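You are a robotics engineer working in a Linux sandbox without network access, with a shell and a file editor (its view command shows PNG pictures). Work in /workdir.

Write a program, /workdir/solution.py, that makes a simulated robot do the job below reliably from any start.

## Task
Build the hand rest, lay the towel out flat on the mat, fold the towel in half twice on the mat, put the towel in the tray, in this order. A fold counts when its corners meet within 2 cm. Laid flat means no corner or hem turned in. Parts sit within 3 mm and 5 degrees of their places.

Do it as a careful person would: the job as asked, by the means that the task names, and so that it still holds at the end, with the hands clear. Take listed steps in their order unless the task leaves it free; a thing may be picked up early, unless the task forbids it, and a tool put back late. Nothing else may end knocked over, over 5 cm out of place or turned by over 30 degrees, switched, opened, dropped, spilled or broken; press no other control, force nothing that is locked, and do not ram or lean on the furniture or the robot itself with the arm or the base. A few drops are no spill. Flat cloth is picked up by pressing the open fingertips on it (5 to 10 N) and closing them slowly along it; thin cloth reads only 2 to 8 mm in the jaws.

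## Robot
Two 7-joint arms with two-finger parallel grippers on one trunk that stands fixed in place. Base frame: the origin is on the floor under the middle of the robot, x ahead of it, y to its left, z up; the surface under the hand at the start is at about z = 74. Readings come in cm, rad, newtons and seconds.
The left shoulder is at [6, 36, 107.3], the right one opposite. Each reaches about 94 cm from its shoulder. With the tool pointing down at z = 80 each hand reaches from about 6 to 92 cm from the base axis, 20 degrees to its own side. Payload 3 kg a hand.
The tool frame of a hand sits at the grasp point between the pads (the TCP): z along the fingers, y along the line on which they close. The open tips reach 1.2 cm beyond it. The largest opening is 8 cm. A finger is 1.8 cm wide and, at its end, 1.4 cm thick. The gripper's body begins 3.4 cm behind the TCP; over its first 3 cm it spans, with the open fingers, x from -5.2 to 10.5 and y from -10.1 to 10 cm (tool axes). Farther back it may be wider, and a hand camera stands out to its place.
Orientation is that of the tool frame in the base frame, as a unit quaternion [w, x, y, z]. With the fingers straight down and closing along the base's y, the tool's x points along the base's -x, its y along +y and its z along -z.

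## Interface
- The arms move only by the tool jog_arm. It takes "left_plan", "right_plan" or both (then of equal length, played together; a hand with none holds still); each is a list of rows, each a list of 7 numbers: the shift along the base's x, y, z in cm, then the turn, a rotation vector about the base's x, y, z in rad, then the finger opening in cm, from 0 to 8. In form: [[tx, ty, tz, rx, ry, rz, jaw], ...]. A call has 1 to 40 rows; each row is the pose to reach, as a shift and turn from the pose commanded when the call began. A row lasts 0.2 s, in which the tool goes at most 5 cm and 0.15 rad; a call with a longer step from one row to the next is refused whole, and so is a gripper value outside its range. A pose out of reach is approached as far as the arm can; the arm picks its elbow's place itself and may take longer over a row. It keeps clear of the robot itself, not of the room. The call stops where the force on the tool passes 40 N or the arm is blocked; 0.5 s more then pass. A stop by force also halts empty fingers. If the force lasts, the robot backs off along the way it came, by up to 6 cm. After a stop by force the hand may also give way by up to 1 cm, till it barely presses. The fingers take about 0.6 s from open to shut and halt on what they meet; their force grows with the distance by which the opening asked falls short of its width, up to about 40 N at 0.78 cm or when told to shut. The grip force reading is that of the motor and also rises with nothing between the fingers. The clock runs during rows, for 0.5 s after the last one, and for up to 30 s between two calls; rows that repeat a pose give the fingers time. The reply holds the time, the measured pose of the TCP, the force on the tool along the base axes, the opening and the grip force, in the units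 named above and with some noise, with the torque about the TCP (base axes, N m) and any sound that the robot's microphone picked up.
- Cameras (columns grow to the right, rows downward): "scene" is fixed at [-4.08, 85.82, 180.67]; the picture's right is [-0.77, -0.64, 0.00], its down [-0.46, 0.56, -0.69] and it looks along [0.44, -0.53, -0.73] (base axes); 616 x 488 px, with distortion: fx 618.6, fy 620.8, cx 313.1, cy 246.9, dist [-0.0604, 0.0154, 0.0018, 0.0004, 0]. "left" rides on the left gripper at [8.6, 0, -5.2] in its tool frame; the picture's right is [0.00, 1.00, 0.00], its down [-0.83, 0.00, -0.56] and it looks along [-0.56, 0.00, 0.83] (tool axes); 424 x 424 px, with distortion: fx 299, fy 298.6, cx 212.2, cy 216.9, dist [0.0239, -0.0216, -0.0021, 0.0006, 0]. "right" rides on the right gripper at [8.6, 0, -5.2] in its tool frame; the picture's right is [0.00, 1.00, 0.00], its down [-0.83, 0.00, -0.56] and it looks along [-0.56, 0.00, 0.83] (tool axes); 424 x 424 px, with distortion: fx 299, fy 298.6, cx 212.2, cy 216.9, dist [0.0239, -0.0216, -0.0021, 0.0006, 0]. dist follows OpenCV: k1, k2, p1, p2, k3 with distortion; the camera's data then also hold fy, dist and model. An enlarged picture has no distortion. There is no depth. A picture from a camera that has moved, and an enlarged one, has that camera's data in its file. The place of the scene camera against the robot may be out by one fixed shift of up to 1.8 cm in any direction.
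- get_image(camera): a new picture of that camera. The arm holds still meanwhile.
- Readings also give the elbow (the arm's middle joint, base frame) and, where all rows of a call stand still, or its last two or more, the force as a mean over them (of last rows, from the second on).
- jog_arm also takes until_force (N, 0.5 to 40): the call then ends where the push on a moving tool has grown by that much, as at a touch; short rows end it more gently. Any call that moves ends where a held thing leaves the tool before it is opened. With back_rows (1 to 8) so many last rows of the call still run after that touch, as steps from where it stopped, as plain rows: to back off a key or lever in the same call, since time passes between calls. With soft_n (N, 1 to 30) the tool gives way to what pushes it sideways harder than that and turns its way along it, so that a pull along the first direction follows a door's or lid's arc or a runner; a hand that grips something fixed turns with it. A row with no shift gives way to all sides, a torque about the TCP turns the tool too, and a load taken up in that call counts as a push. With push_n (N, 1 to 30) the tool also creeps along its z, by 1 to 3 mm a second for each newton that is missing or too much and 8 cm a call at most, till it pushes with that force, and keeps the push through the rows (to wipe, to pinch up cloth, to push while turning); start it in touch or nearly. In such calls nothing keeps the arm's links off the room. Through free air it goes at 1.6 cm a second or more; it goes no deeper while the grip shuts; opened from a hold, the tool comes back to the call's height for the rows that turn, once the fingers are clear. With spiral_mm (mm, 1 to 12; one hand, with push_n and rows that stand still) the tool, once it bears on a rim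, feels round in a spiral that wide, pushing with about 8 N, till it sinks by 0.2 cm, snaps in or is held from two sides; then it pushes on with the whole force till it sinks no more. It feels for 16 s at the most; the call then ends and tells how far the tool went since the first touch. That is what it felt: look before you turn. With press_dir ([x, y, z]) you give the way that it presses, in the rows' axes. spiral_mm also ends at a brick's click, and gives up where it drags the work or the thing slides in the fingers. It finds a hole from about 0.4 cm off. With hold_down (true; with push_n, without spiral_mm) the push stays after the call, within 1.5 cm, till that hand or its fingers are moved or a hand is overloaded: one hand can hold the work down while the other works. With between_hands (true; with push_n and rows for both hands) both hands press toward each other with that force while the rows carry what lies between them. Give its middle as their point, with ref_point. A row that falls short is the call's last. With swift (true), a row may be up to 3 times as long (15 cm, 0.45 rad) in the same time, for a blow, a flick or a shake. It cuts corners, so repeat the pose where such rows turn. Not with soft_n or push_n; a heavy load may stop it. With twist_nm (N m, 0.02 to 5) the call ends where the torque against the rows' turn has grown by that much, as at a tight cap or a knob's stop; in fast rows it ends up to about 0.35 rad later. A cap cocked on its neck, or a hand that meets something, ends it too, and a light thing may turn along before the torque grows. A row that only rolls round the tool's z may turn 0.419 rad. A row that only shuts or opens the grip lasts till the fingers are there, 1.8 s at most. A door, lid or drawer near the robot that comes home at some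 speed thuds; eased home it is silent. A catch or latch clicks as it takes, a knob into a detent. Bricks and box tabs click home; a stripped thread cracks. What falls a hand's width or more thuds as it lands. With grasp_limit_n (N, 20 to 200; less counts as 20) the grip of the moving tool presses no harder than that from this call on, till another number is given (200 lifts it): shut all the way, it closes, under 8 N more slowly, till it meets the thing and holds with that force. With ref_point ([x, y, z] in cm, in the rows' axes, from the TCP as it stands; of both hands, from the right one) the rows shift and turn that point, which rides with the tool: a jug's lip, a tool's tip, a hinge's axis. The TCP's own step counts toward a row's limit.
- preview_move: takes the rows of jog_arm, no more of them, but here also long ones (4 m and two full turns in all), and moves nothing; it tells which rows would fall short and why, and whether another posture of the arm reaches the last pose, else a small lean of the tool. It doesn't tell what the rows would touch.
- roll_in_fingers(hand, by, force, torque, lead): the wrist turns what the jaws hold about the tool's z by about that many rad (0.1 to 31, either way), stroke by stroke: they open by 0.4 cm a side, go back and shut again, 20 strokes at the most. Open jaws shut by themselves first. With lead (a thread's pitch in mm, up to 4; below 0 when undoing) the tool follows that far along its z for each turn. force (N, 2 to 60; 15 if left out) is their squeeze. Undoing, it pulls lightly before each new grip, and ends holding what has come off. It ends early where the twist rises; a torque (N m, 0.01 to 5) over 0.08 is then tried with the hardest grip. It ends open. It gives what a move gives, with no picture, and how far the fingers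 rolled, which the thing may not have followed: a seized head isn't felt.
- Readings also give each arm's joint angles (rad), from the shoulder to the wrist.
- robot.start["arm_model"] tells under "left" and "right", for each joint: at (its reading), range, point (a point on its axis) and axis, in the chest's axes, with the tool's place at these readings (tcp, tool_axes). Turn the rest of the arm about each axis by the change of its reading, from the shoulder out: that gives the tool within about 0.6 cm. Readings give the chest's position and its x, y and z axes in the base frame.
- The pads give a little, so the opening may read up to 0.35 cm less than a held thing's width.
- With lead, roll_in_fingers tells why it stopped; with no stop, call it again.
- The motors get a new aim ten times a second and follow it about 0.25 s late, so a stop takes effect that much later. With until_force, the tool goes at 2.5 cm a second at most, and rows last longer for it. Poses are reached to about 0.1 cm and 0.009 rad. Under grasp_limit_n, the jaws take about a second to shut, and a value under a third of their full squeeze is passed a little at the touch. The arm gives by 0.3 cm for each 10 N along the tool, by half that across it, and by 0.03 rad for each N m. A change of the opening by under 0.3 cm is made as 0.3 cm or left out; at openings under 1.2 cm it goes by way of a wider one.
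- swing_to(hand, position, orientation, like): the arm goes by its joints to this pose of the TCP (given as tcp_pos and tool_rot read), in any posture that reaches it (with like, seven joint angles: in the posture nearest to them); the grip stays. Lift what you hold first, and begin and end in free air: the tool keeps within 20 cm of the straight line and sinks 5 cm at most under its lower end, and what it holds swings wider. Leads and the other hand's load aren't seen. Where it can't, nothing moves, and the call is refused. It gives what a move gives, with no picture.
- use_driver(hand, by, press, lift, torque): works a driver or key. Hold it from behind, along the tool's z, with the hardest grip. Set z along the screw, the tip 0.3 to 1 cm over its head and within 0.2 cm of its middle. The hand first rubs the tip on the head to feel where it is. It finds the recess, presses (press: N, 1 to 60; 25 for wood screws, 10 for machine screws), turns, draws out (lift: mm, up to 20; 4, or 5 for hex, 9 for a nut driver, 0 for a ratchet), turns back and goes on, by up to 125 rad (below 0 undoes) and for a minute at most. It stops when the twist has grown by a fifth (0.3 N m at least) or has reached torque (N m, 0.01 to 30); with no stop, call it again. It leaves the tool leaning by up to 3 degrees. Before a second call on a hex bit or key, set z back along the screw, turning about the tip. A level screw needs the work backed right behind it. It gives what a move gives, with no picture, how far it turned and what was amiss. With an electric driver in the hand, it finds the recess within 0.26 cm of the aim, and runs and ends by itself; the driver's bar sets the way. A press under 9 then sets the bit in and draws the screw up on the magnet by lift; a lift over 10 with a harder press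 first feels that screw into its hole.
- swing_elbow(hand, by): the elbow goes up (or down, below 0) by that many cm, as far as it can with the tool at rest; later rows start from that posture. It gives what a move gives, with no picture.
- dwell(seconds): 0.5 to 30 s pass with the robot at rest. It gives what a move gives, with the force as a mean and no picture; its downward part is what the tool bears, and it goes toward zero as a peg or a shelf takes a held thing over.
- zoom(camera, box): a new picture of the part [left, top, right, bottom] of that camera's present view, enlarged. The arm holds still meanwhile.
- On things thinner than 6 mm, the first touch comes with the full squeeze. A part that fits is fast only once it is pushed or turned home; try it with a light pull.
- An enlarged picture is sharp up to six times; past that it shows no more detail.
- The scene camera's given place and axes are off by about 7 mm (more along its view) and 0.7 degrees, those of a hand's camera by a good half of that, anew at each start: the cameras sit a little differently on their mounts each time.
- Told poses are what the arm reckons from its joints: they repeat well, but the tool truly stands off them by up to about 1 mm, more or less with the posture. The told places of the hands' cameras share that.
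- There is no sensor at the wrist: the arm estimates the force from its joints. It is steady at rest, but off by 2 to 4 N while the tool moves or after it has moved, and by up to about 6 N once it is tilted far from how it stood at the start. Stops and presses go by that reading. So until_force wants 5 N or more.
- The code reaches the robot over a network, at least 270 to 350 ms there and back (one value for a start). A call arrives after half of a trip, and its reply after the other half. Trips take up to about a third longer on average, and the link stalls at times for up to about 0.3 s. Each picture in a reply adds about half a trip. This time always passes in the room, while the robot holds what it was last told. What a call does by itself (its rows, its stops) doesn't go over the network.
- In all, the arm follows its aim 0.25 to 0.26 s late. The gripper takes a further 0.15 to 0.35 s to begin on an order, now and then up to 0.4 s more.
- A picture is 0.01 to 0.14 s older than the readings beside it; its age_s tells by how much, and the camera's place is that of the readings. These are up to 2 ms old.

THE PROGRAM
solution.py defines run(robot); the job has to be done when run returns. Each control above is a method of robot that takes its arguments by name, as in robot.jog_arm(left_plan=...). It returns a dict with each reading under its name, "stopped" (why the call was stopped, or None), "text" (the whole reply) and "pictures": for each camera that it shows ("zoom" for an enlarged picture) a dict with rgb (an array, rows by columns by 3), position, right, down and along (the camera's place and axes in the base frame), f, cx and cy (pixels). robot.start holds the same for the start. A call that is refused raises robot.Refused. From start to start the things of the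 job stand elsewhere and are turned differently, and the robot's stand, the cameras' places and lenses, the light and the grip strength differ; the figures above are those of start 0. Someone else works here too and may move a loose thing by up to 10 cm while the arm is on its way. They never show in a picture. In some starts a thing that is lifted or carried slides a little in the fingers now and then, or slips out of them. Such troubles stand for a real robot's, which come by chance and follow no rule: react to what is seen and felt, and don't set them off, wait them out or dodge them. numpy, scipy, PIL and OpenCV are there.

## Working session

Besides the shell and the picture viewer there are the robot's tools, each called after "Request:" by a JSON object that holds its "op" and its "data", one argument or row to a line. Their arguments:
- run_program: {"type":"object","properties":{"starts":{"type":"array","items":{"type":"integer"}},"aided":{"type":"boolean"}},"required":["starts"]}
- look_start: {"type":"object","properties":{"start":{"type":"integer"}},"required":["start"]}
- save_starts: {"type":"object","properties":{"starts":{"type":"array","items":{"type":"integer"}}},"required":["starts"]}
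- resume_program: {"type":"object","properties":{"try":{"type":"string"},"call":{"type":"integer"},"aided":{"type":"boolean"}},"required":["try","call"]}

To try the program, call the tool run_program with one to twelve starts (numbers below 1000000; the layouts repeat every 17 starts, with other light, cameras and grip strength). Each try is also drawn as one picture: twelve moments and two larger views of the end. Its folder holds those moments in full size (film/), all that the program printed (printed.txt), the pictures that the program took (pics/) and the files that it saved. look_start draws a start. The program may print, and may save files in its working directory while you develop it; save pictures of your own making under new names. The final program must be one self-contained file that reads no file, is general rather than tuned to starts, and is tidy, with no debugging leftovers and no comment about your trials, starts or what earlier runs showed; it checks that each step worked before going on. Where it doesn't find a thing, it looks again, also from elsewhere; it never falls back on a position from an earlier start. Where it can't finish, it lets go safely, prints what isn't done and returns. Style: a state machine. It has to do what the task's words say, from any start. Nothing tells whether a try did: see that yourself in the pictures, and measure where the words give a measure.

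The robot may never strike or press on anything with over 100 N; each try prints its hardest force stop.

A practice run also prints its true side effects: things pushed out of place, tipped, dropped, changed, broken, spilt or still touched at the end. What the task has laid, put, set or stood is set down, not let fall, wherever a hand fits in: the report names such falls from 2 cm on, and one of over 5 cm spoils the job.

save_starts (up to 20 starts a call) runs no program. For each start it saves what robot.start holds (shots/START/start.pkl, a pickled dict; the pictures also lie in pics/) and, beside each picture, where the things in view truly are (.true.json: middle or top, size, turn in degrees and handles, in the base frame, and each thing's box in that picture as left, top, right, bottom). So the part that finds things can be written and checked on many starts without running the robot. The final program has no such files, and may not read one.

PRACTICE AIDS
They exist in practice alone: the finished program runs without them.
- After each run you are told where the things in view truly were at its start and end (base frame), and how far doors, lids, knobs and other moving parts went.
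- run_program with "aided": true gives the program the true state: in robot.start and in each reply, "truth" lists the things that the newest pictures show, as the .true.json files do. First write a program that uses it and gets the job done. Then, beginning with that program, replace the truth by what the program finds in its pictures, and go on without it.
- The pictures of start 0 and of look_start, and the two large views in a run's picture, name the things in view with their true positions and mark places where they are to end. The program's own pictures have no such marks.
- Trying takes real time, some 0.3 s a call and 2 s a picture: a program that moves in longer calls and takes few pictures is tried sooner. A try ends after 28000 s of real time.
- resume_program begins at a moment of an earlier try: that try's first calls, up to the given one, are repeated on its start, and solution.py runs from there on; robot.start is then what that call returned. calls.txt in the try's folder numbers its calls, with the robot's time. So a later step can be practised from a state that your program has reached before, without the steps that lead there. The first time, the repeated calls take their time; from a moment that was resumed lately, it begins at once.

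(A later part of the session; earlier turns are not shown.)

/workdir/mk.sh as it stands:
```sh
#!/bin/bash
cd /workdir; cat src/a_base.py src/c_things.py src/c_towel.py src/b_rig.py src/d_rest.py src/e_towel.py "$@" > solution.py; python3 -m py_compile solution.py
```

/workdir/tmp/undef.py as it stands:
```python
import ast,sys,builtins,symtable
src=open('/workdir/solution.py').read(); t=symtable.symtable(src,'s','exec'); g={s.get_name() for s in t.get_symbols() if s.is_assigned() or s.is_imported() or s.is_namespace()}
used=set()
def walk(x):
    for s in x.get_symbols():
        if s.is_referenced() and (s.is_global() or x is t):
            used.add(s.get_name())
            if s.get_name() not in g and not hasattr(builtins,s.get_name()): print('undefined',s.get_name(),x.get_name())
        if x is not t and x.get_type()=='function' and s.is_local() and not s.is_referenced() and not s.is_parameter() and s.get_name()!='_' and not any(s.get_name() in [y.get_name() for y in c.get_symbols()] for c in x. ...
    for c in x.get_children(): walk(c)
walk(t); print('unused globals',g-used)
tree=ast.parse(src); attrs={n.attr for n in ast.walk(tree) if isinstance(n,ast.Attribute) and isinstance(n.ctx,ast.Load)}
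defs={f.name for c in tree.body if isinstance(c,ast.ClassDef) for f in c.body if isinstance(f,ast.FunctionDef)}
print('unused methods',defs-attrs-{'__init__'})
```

```bash
cd /workdir && cat final.sh; sed -n 1,430p solution.py
```

```text
#!/bin/bash
cd /workdir; ./mk.sh src/f_main.py; python3 - <<'P'
import re
s=open('solution.py').read()
s=re.sub(r'\n    def note\(self, \*a\):\n        pass\n','',s)
s=''.join(l for l in s.splitlines(True) if 'self.note(' not in l)
s=re.sub(r'\n{2,}(# -{60})',r'\n\n\n\1',s).rstrip()+'\n'
s=re.sub(r'        (\w+) = (.*)\n        return \1\n',r'        return \2\n',s)
open('solution.py','w').write(s)
for k,l in enumerate(s.splitlines(),1):
    if len(l)>120: print('long',k,len(l),l.strip()[:70])
P
python3 -m py_compile solution.py; python3 tmp/undef.py | grep -v "unused local"; wc -l solution.py; grep -nE "note|\bV\[|V\.get" solution.py
"""Builds the hand rest, lays the towel flat, folds it twice and puts it in the tray.

The program is a state machine. A state is a method of Builder or Folder that does one step and returns the next
state, or None when its job is done. A step that goes amiss raises Setback, which leads to the job's recover state.

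    Builder: begin > survey > stage, raise_leg, set_leg, set_cradle or set_cushion > survey > ...
    Folder:  begin > look_over > lift > trail > regrasp > lay_triangle > take_point > lay_out > look_over > ...
             look_over > take_pair > lay_out > look_over > ...
             look_over > fold_once > check_once > fold_twice > check_twice > stow > check_stowed
             a check that fails > unfold > lift > ...
"""

import copy
import math
from contextlib import suppress
from dataclasses import dataclass
from functools import partial
from itertools import groupby, product, zip_longest

import cv2
import numpy as np
from scipy import ndimage, optimize
from scipy.spatial.transform import Rotation

HANDS = ("left", "right")
SIDE = {"left": 1.0, "right": -1.0}
OTHER = {"left": "right", "right": "left"}
UP = np.array([0.0, 0.0, 1.0])
TABLE = 74.0

# The arm, and the hand in tool axes; lengths are in cm throughout.
SHOULDER = {hand: np.array([6.0, 36.0 * side, 107.3]) for hand, side in SIDE.items()}
STRETCH = (22.5, 70.5)
WRIST_BEHIND, WRIST_ASIDE = 20.7, 8.8
TIP = 1.2
CAMERA_AT = np.array([8.6, 0.0, -5.2])
CAMERA_TILT = 0.597
CAMERA_AXES = np.array([[0.0, 1.0, 0.0], [-0.827, 0.0, -0.562], [-0.562, 0.0, 0.827]]).T

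# Colours as log(red / green) and log(blue / green), with the table top as grey.
COLOURS = {"grey": (0.0, 0.0), "salmon": (0.28, -0.04), "teal": (-0.28, 0.02), "pink": (0.58, 0.2),
           "purple": (0.22, 0.4), "wood": (0.22, -0.33), "brass": (0.3, -0.8)}
USUAL_CAST = (-0.01, 0.045)


# ---------------------------------------------------------------- geometry

def vec(*parts):
    """Joins numbers and sequences into one float vector."""
    return np.concatenate([np.atleast_1d(np.asarray(p, float)) for p in parts])


def unit(v):
    v = np.asarray(v, float)
    return v / np.maximum(np.linalg.norm(v, axis=-1, keepdims=True), 1e-9)


def dist(a, b):
    return float(np.linalg.norm(np.asarray(a, float) - np.asarray(b, float)))


def heading(angle):
    return np.array([math.cos(angle), math.sin(angle)])


def bearing(v):
    return math.atan2(v[1], v[0])


def across(v):
    """The plane vector turned a quarter turn to the left."""
    return np.array([-v[1], v[0]])


def wrap(angle, period=2 * math.pi):
    return (angle + period / 2) % period - period / 2


def turn(rotvec):
    return Rotation.from_rotvec(rotvec).as_matrix()


def rotvec(matrix):
    return Rotation.from_matrix(matrix).as_rotvec()


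def tool_rot(yaw=0.0, pitch=0.0, roll=0.0):
    """Fingers down, closing across the direction yaw. Pitch swings the tips along yaw, roll to its left."""
    down = np.diag([-1.0, 1.0, -1.0])
    return turn([0, 0, yaw]) @ turn([0, -pitch, 0]) @ turn([roll, 0, 0]) @ down


def place(points, pose):
    """Points of a thing in the base frame. Its pose is x, y, z, yaw and perhaps a slope along its length."""
    (c, s), (level, rise) = heading(pose[3]), heading(pose[4] if len(pose) > 4 else 0.0)
    axes = np.array([[c * level, s * level, rise], [-s, c, 0], [-c * rise, -s * rise, level]])
    return np.asarray(points, float) @ axes + pose[:3]


def compose(first, second):
    return vec(place(second[:3], first), first[3] + second[3])


def invert(pose):
    return vec(place(-pose[:3], vec(0, 0, 0, -pose[3])), -pose[3])


def at_height(xy, z):
    xy = np.asarray(xy, float)[..., :2]
    return np.concatenate([xy, np.full_like(xy[..., :1], z)], -1)


def box(xs, ys, zs):
    return np.array([(x, y, z) for x in xs for y in ys for z in zs], float)


# ---------------------------------------------------------------- pictures

class View:
    """A picture without distortion, sorted into colours, and the camera that took it."""

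    def __init__(self, picture, cast=USUAL_CAST):
        rgb = np.ascontiguousarray(picture["rgb"])
        self.pos = np.array(picture["position"], float)
        axes = np.array([picture["right"], picture["down"], picture["along"]], float).T
        self.rot = Rotation.from_matrix(axes).as_matrix()
        self.f = np.array([picture["f"], picture.get("fy", picture["f"])], float)
        self.c = np.array([picture["cx"], picture["cy"]], float)
        self.clear = np.ones(rgb.shape[:2], np.float32)
        if picture.get("dist") is not None:
            k = np.array([[self.f[0], 0, self.c[0]], [0, self.f[1], self.c[1]], [0, 0, 1]])
            maps = cv2.initUndistortRectifyMap(k, np.array(picture["dist"], float), None, k,
                                               rgb.shape[1::-1], cv2.CV_32FC1)
            rgb = cv2.remap(rgb, *maps, cv2.INTER_CUBIC, borderMode=cv2.BORDER_REPLICATE)
            self.clear = cv2.remap(self.clear, *maps, cv2.INTER_NEAREST)
        self.rgb = rgb
        self.light = np.log(cv2.GaussianBlur(rgb.astype(np.float32), (0, 0), 0.8) + 4)
        self.sort(cast)

    def sort(self, cast):
        self.chroma = self.light[..., [0, 2]] - self.light[..., 1:2] - np.float32(cast)
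        centres = np.array(list(COLOURS.values()), np.float32)
        self.labels = np.argmax(self.chroma @ centres.T - (centres ** 2).sum(1) / 2, -1)

    def mask(self, *colours):
        return np.isin(self.labels, [list(COLOURS).index(c) for c in colours]).astype(np.float32)

    def hide_fingers(self, opening):
        for side in (-1, 1):
            finger = np.vstack([box((-1.1, 1.1), (-0.2, 1.6), (TIP + 0.2,)), box((-1.4, 1.4), (-0.2, 2.4), (-1.5,)),
                                box((-1.6, 1.6), (0.0, 3.2), (-4.5,))])
            finger[:, 1] = side * (finger[:, 1] + opening / 2)
            self.hide(self.pos + (finger - CAMERA_AT) @ CAMERA_AXES @ self.rot.T)

    def hide(self, solid):
        """Marks what a convex solid covers as not seen."""
        cv2.fillConvexPoly(self.clear, cv2.convexHull(np.int32(np.round(self.project(solid)))), 0)

    def remounted(self, error):
        """The same picture, its camera shifted and turned by an error given in the camera's axes."""
        view = copy.copy(self)
        view.pos, view.rot = self.pos + self.rot @ error[:3], self.rot @ turn(error[3:])
        return view

    def depth(self, points):
        return np.maximum((np.asarray(points, float) - self.pos) @ self.rot[:, 2], 0.5)

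    def project(self, points):
        local = (np.asarray(points, float) - self.pos) @ self.rot
        return local[..., :2] / np.maximum(local[..., 2:], 0.5) * self.f + self.c

    def rays(self, pixels):
        flat = (np.asarray(pixels, float) - self.c) / self.f
        return np.concatenate([flat, np.ones_like(flat[..., :1])], -1) @ self.rot.T

    def on_plane(self, pixels, z):
        rays = self.rays(pixels)
        return self.pos + rays * (z - self.pos[2]) / np.minimum(rays[..., 2:], -1e-3)

    def pick(self, image, pixels):
        """The image's values at the pixels; NaN where the camera sees nothing."""
        where = np.moveaxis(pixels[..., ::-1], -1, 0)
        seen = ndimage.map_coordinates(self.clear, where, order=0) > 0
        return np.where(seen, ndimage.map_coordinates(image, where, order=1), np.nan)

    def sample(self, points, *colours):
        return self.pick(self.mask(*colours), self.project(points))


# ---------------------------------------------------------------- finding rigid things

def ring(length, width, radius, z):
    """The outline of a rectangle with round corners."""
    angles = np.linspace(0, math.pi / 2, 7)
    corner = np.c_[length / 2 - radius + radius * np.cos(angles), width / 2 - radius + radius * np.sin(angles)]
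    return at_height(np.vstack([corner * s for s in ((1, 1), (-1, 1), (-1, -1), (1, -1))]), z)


def slab(length, width, radius, low, high):
    return np.vstack([ring(length, width, radius, low), ring(length, width, radius, high)])


def turned(*profile):
    """The convex pieces of a round thing, from its (height, radius) profile."""
    rings = [ring(2 * r, 2 * r, r, z) for z, r in profile]
    return [np.vstack(pair) for pair in zip(rings, rings[1:])]


@dataclass(eq=False)
class Kind:
    name: str
    colours: tuple
    length: float
    width: float
    height: float
    solids: list


MAT = Kind("mat", ("salmon",), 36.0, 35.0, 0.2, [slab(36.0, 35.0, 2.0, 0.1, 0.2)])
TRAY = Kind("tray", ("teal",), 20.5, 20.5, 2.2, [np.vstack([ring(19.9, 19.9, 1.5, 0), ring(20.5, 20.5, 1.8, 2.2)])])
FOOT = Kind("foot", ("wood", "brass"), 20.0, 7.5, 1.4, [slab(20.0, 7.5, 0.2, 0, 1.4)])
CRADLE = Kind("cradle", ("wood", "brass"), 20.0, 5.6, 2.6, [slab(20.0, 5.6, 0.3, 0, 2.6)])
CUSHION = Kind("cushion", ("pink",), 18.6, 4.4, 3.0,
               [np.vstack([slab(18.6, 4.4, 0.6, 0.3, 2.5), slab(17.8, 3.6, 0.3, 0, 3.0)])])
LEG = Kind("leg", ("brass",), 2.6, 2.6, 5.0,
           turned((0, 1.3), (0.9, 1.1), (4.0, 1.1), (4.5, 1.3), (5.0, 1.3)) + turned((5.0, 0.45), (6.2, 0.4)))
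FALLEN_LEG = Kind("fallen leg", ("brass",), 6.2, 2.6, 2.6,
                  [(solid - vec(0, 0, 2.9)) @ turn([0, -math.pi / 2, 0]) + vec(0, 0, 1.3) for solid in LEG.solids])
MAT_TOP = TABLE + MAT.height
TRAY_FLOOR = TABLE + 0.4

# Where the parts belong, seen from the foot.
LEG_SEATS = [vec(side * 6.8, 0, FOOT.height, 0) for side in (-1, 1)]
CRADLE_SEAT = vec(0, 0, FOOT.height + LEG.height, 0)
CUSHION_SEAT = CRADLE_SEAT + vec(0, 0, 1.8, 0)
FRAME = Kind("frame", ("wood", "brass"), 20.0, 5.6, CRADLE_SEAT[2] + CRADLE.height,
             FOOT.solids + [place(CRADLE.solids[0], CRADLE_SEAT)])


def silhouette(view, kind, pose):
    """Points of the thing that make its outline in the picture, and the outward directions there."""
    pixels = [view.project(place(solid, pose)).astype(np.float32) for solid in kind.solids]
    hulls = [cv2.convexHull(p, returnPoints=False)[:, 0] for p in pixels]
    points, normals = [], []
    for k, (solid, hull) in enumerate(zip(kind.solids, hulls)):
        corners = solid[np.append(hull, hull[0])]
        run = np.append(0, np.cumsum(np.linalg.norm(np.diff(corners, axis=0), axis=1)))
        along = np.arange(0.1, run[-1], max(0.25, run[-1] / 200))
        own = np.stack([np.interp(along, run, c) for c in corners.T], -1)
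        side = np.diff(view.project(place(corners, pose)), axis=0)[np.searchsorted(run, along) - 1]
        out = unit(np.c_[side[:, 1], -side[:, 0]])
        outside = view.project(place(own, pose)) + out
        keep = np.ones(len(own), bool)
        for other in set(range(len(hulls))) - {k}:
            keep &= [cv2.pointPolygonTest(pixels[other][hulls[other]], tuple(p), False) < 0 for p in outside]
        points.append(own[keep])
        normals.append(out[keep])
    return np.vstack(points), np.vstack(normals)


class Edges:
    """Where the thing's colour really ends in one picture, within reach of the outline of a guessed pose."""

    def __init__(self, view, kind, pose, reach):
        points, normals = silhouette(view, kind, pose)
        scale = view.f[0] / view.depth(place(points, pose))
        pixels = view.project(place(points, pose))
        steps = np.arange(-reach - 0.3, reach + 0.31, 0.05)
        lines = pixels[:, None] + normals[:, None] * (steps * scale[:, None])[..., None]
        profile = view.pick(view.mask(*kind.colours), lines)
        seen = ~np.isnan(profile).any(1)
        fall = ndimage.correlate1d(np.nan_to_num(profile), [1, 1, 1, 1, 1, 0, 0, 0, -1, -1, -1, -1, -1])[:, 6:-6] / 5
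        best = np.argmax(fall - 0.1 * np.abs(steps[6:-6]) / reach, 1)
        found = seen & (fall[np.arange(len(best)), best] > 0.5)
        pixels = pixels + normals * (steps[6:-6][best] * scale)[:, None]
        self.total, self.seen = len(points), int(seen.sum())
        self.points, self.normals, self.scale = points[found], normals[found], scale[found]
        self.pixels = self.sharpen(view, pixels[found])

    def sharpen(self, view, pixels):
        """Moves rough edge pixels to where half of the colour is the thing's, whatever the shade outside."""
        span = np.maximum(6.0, 0.25 * self.scale)[:, None]
        lines = pixels[:, None] + self.normals[:, None] * (np.linspace(-1, 1, 25) * span)[..., None]
        rgb = np.stack([ndimage.map_coordinates(np.float32(c), lines.T[::-1], order=1, mode="nearest").T
                        for c in cv2.split(view.rgb)], -1)
        inner, outer = rgb[:, :5].mean(1), unit(rgb[:, -5:].mean(1))
        own = inner - outer * (inner * outer).sum(1, keepdims=True)
        share = (rgb * own[:, None]).sum(2) / np.maximum((own * own).sum(1, keepdims=True), 1e-3)
        return pixels + self.normals * span * (2 * np.clip(2 * share - 0.5, 0, 1).mean(1, keepdims=True) - 1)

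    def misses(self, view, pose):
        """How far the outline of a pose lies from these edges, in cm."""
        return ((view.project(place(self.points, pose)) - self.pixels) * self.normals).sum(1) / self.scale


def fit(views, kind, pose, free=(0, 1, 3), reach=1.2):
    """Moves a guessed pose onto the edges seen; returns it, and the share of its outline that they bear out."""
    values = vec(pose, np.zeros(5 - len(pose)), 0.0)
    free = [k for k in free if k < 3 or kind is not LEG] + [5]
    for step in (reach, max(reach / 2, 0.5), 0.5, 0.4):
        edges, before = [Edges(view, kind, values[:5], step) for view in views], values.copy()

        def misses(tried):
            values[free] = tried
            return vec(*(e.misses(view, values[:5]) + values[5] for e, view in zip(edges, views)),
                       0.05 * (values - before), np.full(8, values[5]))

        values[free] = optimize.least_squares(misses, before[free], loss="cauchy", f_scale=step / 3).x
    good = sum((np.abs(e.misses(view, values[:5])) < 0.25).sum() for e, view in zip(edges, views))
    return values[:5], good / max(sum(e.seen for e in edges), 0.25 * sum(e.total for e in edges), 1)


def calibrate(views, mat):
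    """The error of a camera's mount and the mat's pose, from pictures of the mat from several sides."""
    values = vec(np.zeros(6), mat[[0, 1, 3]], 0.0)
    for reach in (2.0, 1.0, 0.5, 0.5):
        pose = vec(values[6:8], TABLE, values[8])
        edges = [Edges(view.remounted(values[:6]), MAT, pose, reach) for view in views]

        def misses(v):
            tried = vec(v[6:8], TABLE, v[8])
            return vec(*(e.misses(view.remounted(v[:6]), tried) + v[9] / e.scale for e, view in zip(edges, views)),
                       v[:3] * 0.2, v[3:6] * 10, v[9] * 0.1)

        result = optimize.least_squares(misses, values, loss="cauchy", f_scale=reach / 5)
        values = result.x
    return values[:6], vec(values[6:8], TABLE, values[8]), float(np.median(np.abs(result.fun)))


class Grid:
    """Cells on a level plane."""

    def __init__(self, low, high, cell):
        self.low, self.cell = np.asarray(low, float), cell
        self.xy = np.stack(np.meshgrid(*(np.arange(a, b, cell) for a, b in zip(low, high)), indexing="ij"), -1)

    def holds(self, point):
        return bool(np.all(point[:2] > self.low) and np.all(point[:2] < self.xy[-1, -1]))

    def colour(self, views, z, *colours):
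        """1 where all views that see a cell show one of the colours, 0 where not, NaN where none sees it."""
        return np.fmin.reduce([view.sample(at_height(self.xy, z), *colours) for view in views])

    def peaks(self, score, least, apart, count):
        score, found = score.copy(), []
        while len(found) < count and score.max() > least:
            index = np.unravel_index(score.argmax(), score.shape)
            found.append(index)
            score[np.linalg.norm(self.xy - self.xy[index], axis=-1) < apart] = -1
        return found


def search(views, kind, grid, z=TABLE):
    """Poses at which a flat-topped thing stands out from its surroundings by colour, the clearest first."""
    top = np.nan_to_num(grid.colour(views, z + kind.height, *kind.colours), nan=0.5).astype(np.float32)
    half = int((math.hypot(kind.length, kind.width) / 2 + 2) / grid.cell)
    offsets = np.moveaxis(np.mgrid[-half:half + 1, -half:half + 1], 0, -1) * grid.cell
    yaws, scores = np.arange(0, math.pi, math.pi / 40), []
    for yaw in yaws:
        beyond = np.maximum(np.abs(offsets @ heading(yaw)) - kind.length / 2,
                            np.abs(offsets @ across(heading(yaw))) - kind.width / 2)
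        inside, around = beyond < 0, (beyond >= 0) & (beyond < 1.2)
        kernel = inside / inside.sum() - around / around.sum()
        scores.append(cv2.filter2D(top, -1, kernel, borderType=cv2.BORDER_REPLICATE))
    scores = np.array(scores)
    return [vec(grid.xy[i], z, yaws[scores[(slice(None), *i)].argmax()])
            for i in grid.peaks(scores.max(0), 0.4, kind.length / 2, 3)]


def find(views, kind, grid, levels=(TABLE,), hints=(), least=0.5):
    """The pose of a thing of this kind that the pictures bear out best, or None."""
    guesses = [*hints, *(guess for z in levels for guess in search(views, kind, grid, z))]
    fits = [fit(views, kind, guess, range(5)) for guess in guesses]
    pose, support = max((f for f in fits if grid.holds(f[0])), key=lambda f: f[1], default=(None, 0))
    return pose if support > least else None


def leg_evidence(views, feet):
    """For each place of a standing leg, how well the pictures agree on brass all the way up."""
    total, weights = 0.0, 0.0
    for view in views:
        column = np.array([view.sample(feet + z * UP, "brass") for z in (0.3, 1.2, 2.5, 3.8, 4.8)])
        seen = (~np.isnan(column)).sum(0)
        slant = np.arccos(unit(view.pos - feet)[..., 2])
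        weight = np.clip((slant - 0.25) / 0.25, 0.1, 1.0) * (seen >= 3)
        total, weights = total + weight * np.nansum(column, 0) / np.maximum(seen, 1), weights + weight
    return total / np.maximum(weights, min(1.5, len(views)))


def find_legs(views, grid):
    """The poses of the legs that stand upright, the surest first."""
    fits = []
    for z in (TABLE, TABLE + FOOT.height):
        score = ndimage.gaussian_filter(leg_evidence(views, at_height(grid.xy, z)), 0.5 / grid.cell)
        fits += [fit(views, LEG, vec(grid.xy[i], z, 0), range(3)) for i in grid.peaks(score, 0.35, 2.4, 3)]
    legs = []
    for pose, support in sorted(fits, key=lambda f: -f[1]):
        if support > 0.45 and all(dist(pose[:2], other[:2]) > 2.4 for other in legs):
            legs.append(pose)
    return legs


def find_fallen_leg(views, grid, known):
    """The pose of a leg that lies on its side, apart from the known legs, or None."""
    cells = np.array([at_height(grid.xy, TABLE + z) for z in np.arange(0.7, 5.0, 0.6)])
    shares = np.array([view.sample(cells, "brass") for view in views])
    brass = np.nansum(shares, 0) / np.maximum((~np.isnan(shares)).sum(0), 2)
    for leg in known:
        brass[:, np.linalg.norm(grid.xy - leg[:2], axis=-1) < 2.2] = 0
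    score = ndimage.gaussian_filter(brass, (1, 0.7 / grid.cell, 0.7 / grid.cell))
    fits = []
    for index in grid.peaks(score.max(0), 0.35, 5.0, 2):
        weights = (brass ** 3 * (np.linalg.norm(grid.xy - grid.xy[index], axis=-1) < 4)).ravel()
        middle = np.average(cells.reshape(-1, 3), 0, weights)
        yaw = bearing(np.linalg.eigh(np.cov(cells.reshape(-1, 3)[:, :2].T, aweights=weights))[1][:, 1])
        fits += [fit(views, FALLEN_LEG, vec(middle[:2] + 0.4 * heading(a), middle[2] - 1.3, a), range(5))
                 for a in (yaw, yaw + math.pi)]
    fits = [f for f in fits if all(dist(f[0][:2], leg[:2]) > 2.4 for leg in known)]
    pose, support = max(fits, key=lambda f: f[1], default=(None, 0))
    return pose if support > 0.3 else None


def top_points(kind, pose):
    """Points spread over the top of a thing, for keeping clear of it."""
    xs, ys = (np.linspace(-size / 2, size / 2, int(size) + 2) for size in (kind.length, kind.width))
    return place(box(xs, ys, [max(solid[:, 2].max() for solid in kind.solids)]), pose)


def hand_clearance(pose, opening, obstacles):
    """The least gap between the upright hand at a pose, or on its way down to it, and the points."""
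```

```bash
cd /workdir && sed -n 430,860p solution.py
```

```text
    """The least gap between the upright hand at a pose, or on its way down to it, and the points."""
    local = place(obstacles, invert(pose))
    local[:, 1] = np.abs(local[:, 1])
    gaps = []
    for low, high in (((-1.0, opening / 2, -TIP), (1.0, opening / 2 + 1.6)),
                      ((-1.2, opening / 2, 1.0), (1.2, opening / 2 + 2.8)),
                      ((-4.0, -1, 3.4), (4.0, 10.2)), ((-10.5, -1, 3.4), (0, 2.5))):
        gaps.append(np.maximum((low - local).max(1), (local[:, :2] - high).max(1)).min())
    return min(gaps)


# ---------------------------------------------------------------- seeing the towel

TOWEL = 29.5
LAYER = 0.43


@dataclass(eq=False)
class Corner:
    """A pointed place of the towel's outline. The less its doubt, the likelier it is one of the towel's own."""
    tip: np.ndarray
    inward: np.ndarray
    angle: float
    blunt: float
    rough: float
    creased: float
    view: View

    @property
    def doubt(self):
        return math.hypot((self.angle - 1.5) / 0.3, self.blunt / 0.4, self.rough / 0.08, self.creased / 0.06)


def straight_line(points):
    """The middle of some points, their direction from the first to the last, and their scatter about it."""
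    middle = points.mean(0)
    _, spread, axes = np.linalg.svd(points - middle, full_matrices=False)
    return middle, axes[0] * np.sign(axes[0] @ (points[-1] - points[0])), spread[1] / math.sqrt(len(points))


class Outline:
    """The edge of the towel in one picture, taken to lie at the height z, as points in counter-clockwise order."""

    STEP = 0.2

    def __init__(self, view, middle, radius, z=MAT_TOP + LAYER):
        grid = Grid(middle[:2] - radius, middle[:2] + radius, 0.12)
        self.view, self.z = view, z
        cover = view.sample(at_height(grid.xy, z), "purple")
        cloth = cv2.GaussianBlur(np.nan_to_num(cover), (0, 0), 1.0) > 0.5
        contours = cv2.findContours(np.uint8(cloth), cv2.RETR_EXTERNAL, cv2.CHAIN_APPROX_NONE)[0]
        cells = max(contours, key=cv2.contourArea, default=np.zeros((1, 1, 2), np.int32))
        self.area = cv2.contourArea(cells) * grid.cell ** 2
        if self.area < 8:
            raise Setback("the towel is not to be seen")
        cells = cells[:, 0, ::-1]
        points = ndimage.gaussian_filter1d(grid.xy[tuple(cells.T)], 1.0, axis=0, mode="wrap")
        hidden = ndimage.binary_dilation(np.isnan(cover), iterations=3, border_value=1)[tuple(cells.T)]
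        run = np.cumsum(np.linalg.norm(points - np.roll(points, 1, 0), axis=1))
        along = np.arange(0, run[-1], self.STEP)
        self.points = np.stack([np.interp(along, run, c, period=run[-1]) for c in points.T], -1)
        self.hidden = np.interp(along, run, hidden, period=run[-1]) > 0
        moments = cv2.moments(np.float32(self.points))
        self.middle = np.array([moments["m10"], moments["m01"]]) / moments["m00"]
        self.corners = self.find_corners()

    def depth(self, point):
        """How far inside the outline a point lies."""
        return cv2.pointPolygonTest(np.float32(self.points), (float(point[0]), float(point[1])), True)

    def span(self, point):
        """How far from a point the towel reaches."""
        return float(np.linalg.norm(self.points - point, axis=1).max())

    def find_corners(self):
        span = int(2.0 / self.STEP)
        ahead, behind = (unit(np.roll(self.points, k, 0) - self.points) for k in (-span, span))
        angles = np.arctan2((across(ahead.T).T * behind).sum(1), (ahead * behind).sum(1)) % (2 * math.pi)
        sharpest = (angles == ndimage.minimum_filter1d(angles, 2 * span - 1, mode="wrap")) & (angles < 2.3)
        seen = ~ndimage.maximum_filter1d(self.hidden, 2 * span + 1, mode="wrap")
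        return sorted((self.corner_at(k) for k in np.flatnonzero(sharpest & seen)), key=lambda corner: corner.doubt)

    def corner_at(self, index):
        steps = np.arange(int(0.7 / self.STEP), int(3.6 / self.STEP))
        (one, first, scatter), (two, second, other) = (
            straight_line(self.points.take(index + way * steps, 0, mode="wrap")) for way in (1, -1))
        meeting = one + first * np.linalg.lstsq(np.c_[first, -second], two - one, rcond=1e-3)[0][0]
        inward = unit(across(first - second))
        near = self.points.take(index + np.arange(-5, 6), 0, mode="wrap")
        tip = near[np.argmin(near @ inward)]
        weights = box(np.arange(0.6, 3.6, 0.25), np.arange(0.6, 3.6, 0.25), (1,))
        wedge = at_height(meeting + weights[:, :2] @ [first, second], self.z)
        light = np.nan_to_num(self.view.pick(self.view.light.mean(2), self.view.project(wedge)))
        creased = float(np.std(light - weights @ np.linalg.lstsq(weights, light, rcond=None)[0]))
        return Corner(tip, inward, math.acos(np.clip(first @ second, -1, 1)), dist(tip, meeting),
                      max(scatter, other), creased, self.view)

    def corner_near(self, point, reach):
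        return min((c for c in self.corners if dist(c.tip, point[:2]) < reach),
                   key=lambda c: dist(c.tip, point[:2]), default=None)

    def farthest(self, distances):
        """The corner, sharp or not, at the point for which the given number is greatest."""
        return self.corner_at(int(np.argmax(np.where(self.hidden, -np.inf, distances))))

    def tip_near(self, corner):
        """The same tip as a corner seen in another picture; None if no edge runs there."""
        gaps = np.linalg.norm(self.points - corner.tip, axis=1)
        if gaps[~self.hidden].min(initial=9) > 2.5:
            return None
        outward = np.where(gaps < 2.5, -self.points @ corner.inward, -np.inf)
        return self.corner_near(corner.tip, 2.0) or self.farthest(outward)

    def stray(self, start, end):
        """How far the outline strays from the straight line between two points."""
        return max(abs(self.depth(point)) for point in np.linspace(start, end, 20))

    def quad(self):
        """The outline's four main corners, counter-clockwise from the near right one."""
        frame = cv2.boxPoints(cv2.minAreaRect(np.float32(self.points)))
        frame = sorted(frame, key=lambda point: bearing(point - self.middle))
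        return [self.corner_near(point, 2.5) or self.farthest(self.points @ (point - self.middle)) for point in frame]


def sides(corners):
    """The lengths of the right, far, left and near side."""
    return np.array([dist(a.tip, b.tip) for a, b in zip(corners, corners[1:] + corners[:1])])


def lies_flat(outline):
    """Whether the outline is the whole square, with no corner or hem turned in."""
    corners = outline.quad()
    return (outline.area > 0.95 * TOWEL ** 2 and sides(corners).min() > TOWEL - 1.2
            and all(abs(c.angle - math.pi / 2) < 0.3 and c.blunt < 0.7 for c in corners)
            and all(outline.stray(a.tip, b.tip) < 1.1 for a, b in zip(corners, corners[1:] + corners[:1])))


def has_sides(outline, deep, wide):
    """Whether the outline is roughly that of the towel folded to a size."""
    return np.abs(sides(outline.quad()) - (deep, wide, deep, wide)).max() < 3.0


class Stack:
    """A corner of the folded towel from above: the top layer's own corner, and the tips that stick out from under it.

    Its axes run along the two edges, into the towel."""

    STEP = 0.05
    STEPS = np.arange(-1.5, 8.0, STEP)

    def __init__(self, outline, axes):
        self.axes = axes
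        local = outline.points @ axes.T
        self.tips = [outline.points[np.argmin(local @ way)] for way in ((1, 0.4), (1, 1), (0.4, 1))]
        origin = (self.tips @ self.axes.T).min(0)
        cells = origin + np.stack(np.meshgrid(self.STEPS, self.STEPS, indexing="ij"), -1)
        pixels = outline.view.project(at_height(cells @ self.axes, outline.z))
        light = np.nan_to_num(outline.view.pick(outline.view.light.mean(2), pixels))
        slant, inset = self.innermost_edge(light, 2.2, 6.0)
        other, depth = self.innermost_edge(light.T, inset + 0.8, 4.0)
        self.top = (origin + np.linalg.solve([[1, -other], [-slant, 1]], [depth, inset])) @ self.axes

    def innermost_edge(self, light, start, reach):
        """The slope and offset of the last line of light or shade that runs down a 3 cm strip of rows."""
        steps = self.STEPS
        rows = np.abs(steps - min(start, 4.5) - 1.5) < 1.5
        change = np.abs(ndimage.gaussian_filter(light, (8, 1.5), order=(0, 1)))[rows] / self.STEP
        sharp = (change > max(0.25, 8 * np.median(change[:, steps > 4]))) & (steps < reach)
        offsets = np.where(sharp, steps, 0).max(1)
        slope = float(np.clip(np.median(offsets[30:] - offsets[:-30]) / (30 * self.STEP), -0.25, 0.25))
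        return slope, float(np.median(offsets - slope * steps[rows]))

    def spread(self, *covered):
        """How far apart the corners lie, with those that are known to lie out of sight."""
        return max(dist(a, b) for a, b in product([self.top, *self.tips, *covered], repeat=2))


# ---------------------------------------------------------------- the robot

class Setback(Exception):
    """A step did not go as meant. The state machine looks again and takes it from there."""


def split_rot(hand, rot):
    """A tool orientation as a yaw, within the turn that the hand's wrist allows, and a lean."""
    swing = np.cross(-UP, rot[:, 2])
    lean = unit(swing) * math.atan2(np.linalg.norm(swing), -rot[2, 2])
    upright = turn(-lean) @ rot
    middle = -0.9 * SIDE[hand]
    yaw = middle + wrap(bearing(-upright[:2, 0]) - middle)
    return vec(yaw, turn([0, 0, -yaw]) @ lean)


def join_rot(parts):
    return turn([0, 0, parts[0]]) @ turn(parts[1:]) @ tool_rot()


def leaning(towards, angle):
    """The turn that leans an upright hand's wrist in a direction."""
    return turn(vec(across(towards), 0) * angle)


def stretch(hand, pos, rot):
    """How far from the shoulder the wrist joint has to be for a tool pose."""
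    to_shoulder = SHOULDER[hand] - (pos - WRIST_BEHIND * rot[:, 2])
    along = to_shoulder @ rot[:, 2]
    return math.hypot(along, np.linalg.norm(to_shoulder - along * rot[:, 2]) - WRIST_ASIDE)


def eased(hand, row):
    """A row of position, orientation and opening, with the tool leaning as far as the arm needs to get there."""
    pos, rot = row[:3], join_rot(row[3:7])
    outward = unit((pos - SHOULDER[hand])[:2]) * (1 if stretch(hand, pos, rot) < np.mean(STRETCH) else -1)
    for angle in np.arange(0, 1.0, 0.02):
        leant = leaning(outward, angle) @ rot
        if STRETCH[0] < stretch(hand, pos, leant) < STRETCH[1]:
            return vec(pos, split_rot(hand, leant), row[7]) if angle else row
    return row


def subdivided(track, step):
    """Steps along a track of rows for one or two hands, none of them longer than the arms accept."""
    rows = [track[0]]
    for goal in track[1:]:
        change = goal - rows[-1]
        longest = max(np.linalg.norm(change[:, :3], axis=1).max() / step,
                      np.linalg.norm(change[:, 3:7], axis=1).max() / 0.13)
        rows += list(np.linspace(rows[-1], goal, max(1, math.ceil(longest - 0.01)) + 1)[1:])
    return rows


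def camera_pose(eye, yaw=0.0, tilt=0.0):
    """The tool pose that puts the hand's camera at eye, looking down and by tilt towards yaw."""
    rot = tool_rot(yaw, tilt - CAMERA_TILT)
    return np.asarray(eye, float) - rot @ CAMERA_AT, rot


class Rig:
    """Moves the hands to poses in the base frame, and keeps the newest readings."""

    def __init__(self, robot):
        self.robot = robot
        self.read = dict(robot.start)
        self.jaw = {h: 0.0 if self.read[h + "_grip_force"] > 5 else min(self.width(h), 8.0) for h in HANDS}
        self.mount = {h: np.zeros(6) for h in HANDS}
        self.cast = {h: USUAL_CAST for h in HANDS}

    def call(self, name, **args):
        try:
            reply = getattr(self.robot, name)(**args)
        except self.robot.Refused as refusal:
            raise Setback(f"{name} was refused: {refusal}") from refusal
        self.read.update(reply)
        return reply

    def pos(self, hand):
        return np.array(self.read[hand + "_tcp_pos"], float)

    def rot(self, hand):
        w, x, y, z = self.read[hand + "_tool_rot"]
        return Rotation.from_quat([x, y, z, w]).as_matrix()

    def yaw(self, hand):
        return split_rot(hand, self.rot(hand))[0]

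    def pose(self, hand):
        return vec(self.pos(hand), self.yaw(hand))

    def width(self, hand):
        return float(self.read[hand + "_gripper_width"])

    def squeeze(self, hand):
        return float(self.read[hand + "_grip_force"])

    def force(self, hand):
        return np.array(self.read[hand + "_wrist_force"], float)

    def jog(self, plans, **options):
        """Plays rows as they are; returns why the call stopped, or None."""
        rows = {h + "_plan": np.round(np.array(plan, float), 4).tolist() for h, plan in plans.items()}
        stopped = self.call("jog_arm", **rows, **options)["stopped"]
        for hand, plan in plans.items():
            self.jaw[hand] = float(plan[-1][6])
        return stopped

    def follow(self, ways, step=4.5, **options):
        """Takes each hand through its (position, rotation, opening) stations; None keeps a value."""
        track = [np.array([vec(self.pos(h), split_rot(h, self.rot(h)), self.jaw[h]) for h in ways])]
        for stations in zip_longest(*ways.values(), fillvalue=()):
            track.append(track[-1].copy())
            for hand, row, station in zip(ways, track[-1], stations):
                pos, rot, jaw = (*station, None, None, None)[:3]
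                row[:3] = row[:3] if pos is None else pos
                row[3:7] = row[3:7] if rot is None else split_rot(hand, rot)
                row[7] = row[7] if jaw is None else jaw
        track = subdivided(track, step)
        track = subdivided(track[:1] + [np.array([*map(eased, ways, rows)]) for rows in track[1:]], step)
        for first in range(0, len(track) - 1, 40):
            plans = {}
            for hand, (base, *rows) in zip(ways, np.swapaxes(track[first:first + 41], 0, 1)):
                plans[hand] = [vec(row[:3] - base[:3], rotvec(join_rot(row[3:7]) @ join_rot(base[3:7]).T), row[7])
                               for row in rows]
            stopped = self.jog(plans, **options)
            if stopped:
                return stopped
        return None

    def travel(self, step=4.5, **ways):
        """Like follow, through free air: a stop is a setback."""
        stopped = self.follow(ways, step)
        if stopped:
            raise Setback(stopped)

    def go(self, hand, pos=None, rot=None, jaw=None, step=4.5):
        self.travel(step, **{hand: [(pos, rot, jaw)]})

    def rise(self, hand, z):
        if self.pos(hand)[2] < z - 0.3:
            self.go(hand, vec(self.pos(hand)[:2], z), step=3.0)

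    def settle(self, hand, pos, rot):
        """Brings the tool to a pose as exactly as the arm can."""
        for _ in range(3):
            self.go(hand, pos, rot, step=3.0)
            if dist(self.pos(hand)[:2], pos[:2]) < 0.04:
                break
        self.expect(hand, pos, rot)

    def expect(self, hand, pos, rot):
        if dist(self.pos(hand), pos) > 0.5 or np.linalg.norm(rotvec(self.rot(hand) @ rot.T)) > 0.1:
            raise Setback(f"the {hand} arm falls short")

    def drift(self, hand):
        """How far the upper arm has rolled out of its plain posture."""
        return abs(self.read[hand + "_joint angles"][2])

    def unwind(self, hand):
        """Gives an arm its plain posture again, with the tool where it is."""
        pos, side = self.pos(hand), SIDE[hand]
        swing = bearing(pos - SHOULDER[hand])
        self.call("swing_to", hand=hand, position=pos.tolist(), orientation=list(self.read[hand + "_tool_rot"]),
                  like=[-side * swing, -0.4, 0.0, 2.6, 0.0, 0.9, side * (self.yaw(hand) - swing)])

    def grip(self, hand, jaw):
        self.jog({hand: [vec(np.zeros(6), jaw)]})

    def tighten(self, hand):
        """Makes jaws that have halted on soft cloth close on, without opening them first."""
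        for limit in (20, 200):
            self.jog({hand: [np.zeros(7)]}, grasp_limit_n=limit)

    def lower(self, hand, z, force=6.0):
        """Goes straight down to the height z, or to a touch before it; returns whether it touched."""
        return self.follow({hand: [(vec(self.pos(hand)[:2], z),)]}, 0.4, until_force=force) is not None

    def look(self, hand, around=None):
        """A picture of the hand's camera; enlarged to the given points, if any."""
        if around is None:
            return self.corrected(hand, self.call("get_image", camera=hand)["pictures"][hand])
        whole = self.robot.start["pictures"][hand]
        size = whole["rgb"].shape[1]
        local = ((np.asarray(around, float) - self.pos(hand)) @ self.rot(hand) - CAMERA_AT) @ CAMERA_AXES
        pixels = local[:, :2] / np.maximum(local[:, 2:], 1.0) * whole["f"] + [whole["cx"], whole["cy"]]
        half = float(np.clip(np.ptp(pixels, axis=0).max() / 2, size / 10, size / 2))
        middle = np.clip((pixels.min(0) + pixels.max(0)) / 2, half, size - half)
        box = [int(round(v)) for v in vec(middle - half, middle + half)]
        return self.corrected(hand, self.call("zoom", camera=hand, box=box)["pictures"]["zoom"])

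    def corrected(self, hand, picture):
        view = View(picture, self.cast[hand])
        view.hide_fingers(self.width(hand))
        return view.remounted(self.mount[hand])

    def look_at(self, hand, point, far, yaw=0.0, tilt=0.0, around=None):
        """Takes the hand's camera to where it sees the point from that far, and takes a picture."""
        self.go(hand, *camera_pose(point + far * vec(-math.sin(tilt) * heading(yaw), math.cos(tilt)), yaw, tilt))
        return self.look(hand, around)


# ---------------------------------------------------------------- the workplace

class Bench:
    """What the two jobs share: the robot, the mat that it goes by, and the idle arm's place."""

    def __init__(self, robot):
        self.rig = Rig(robot)
        self.mat = None
        self.mat_measured = False

    def on_mat(self, x, y, z=MAT_TOP):
        """The point that lies so far ahead and to the left of the mat's middle."""
        return at_height(place(vec(x, y, 0), self.mat), z)

    def resting(self, pose):
        """The pose as it is, or set exactly on the table or the mat if it is about that low and level."""
        if pose[2] > TABLE + 0.7 or abs(pose[4]) > 0.06:
            return pose
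        on_mat = np.abs(place(pose[:3], invert(self.mat))[:2]).max() < MAT.width / 2
        return vec(pose[:2], MAT_TOP if on_mat else TABLE, pose[3], 0)

    def parked(self, hand):
        side = SIDE[hand]
        return vec(33, side * max(52, side * self.mat[1] + 50), 110), tool_rot(), 8.0

    def park(self, hand):
        """Gets an arm out of the other one's way."""
        if dist(self.rig.pos(hand), self.parked(hand)[0]) > 3:
            self.rig.rise(hand, 98)
            self.rig.go(hand, *self.parked(hand))
        if self.rig.drift(hand) > 0.45:
            self.rig.unwind(hand)

    def make_way(self, hand):
        """Readies one arm to work alone."""
        self.park(OTHER[hand])
        if self.rig.drift(hand) > 0.8:
            self.park(hand)

    def spot_mat(self):
        """Where the mat lies, roughly, by its colour in all three cameras."""
        grid = Grid((20, -50), (90, 50), 1.0)
        views = [self.rig.look(hand) for hand in HANDS]
        views.append(View(self.rig.call("get_image", camera="scene")["pictures"]["scene"]))
        seen = np.fmax.reduce([view.sample(at_height(grid.xy, MAT_TOP), "salmon") for view in views]) > 0.5
        seen = ndimage.binary_opening(seen, iterations=2)
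        spots = grid.xy[seen] if seen.sum() > 100 else [self.rig.pos(hand)[:2] for hand in HANDS]
        self.mat = vec(np.median(spots, 0), TABLE, 0)

    def calibrate(self, hand):
        """Measures the mat, and with it how the hand's camera really sits and tints."""
        rig, side = self.rig, SIDE[hand]
```

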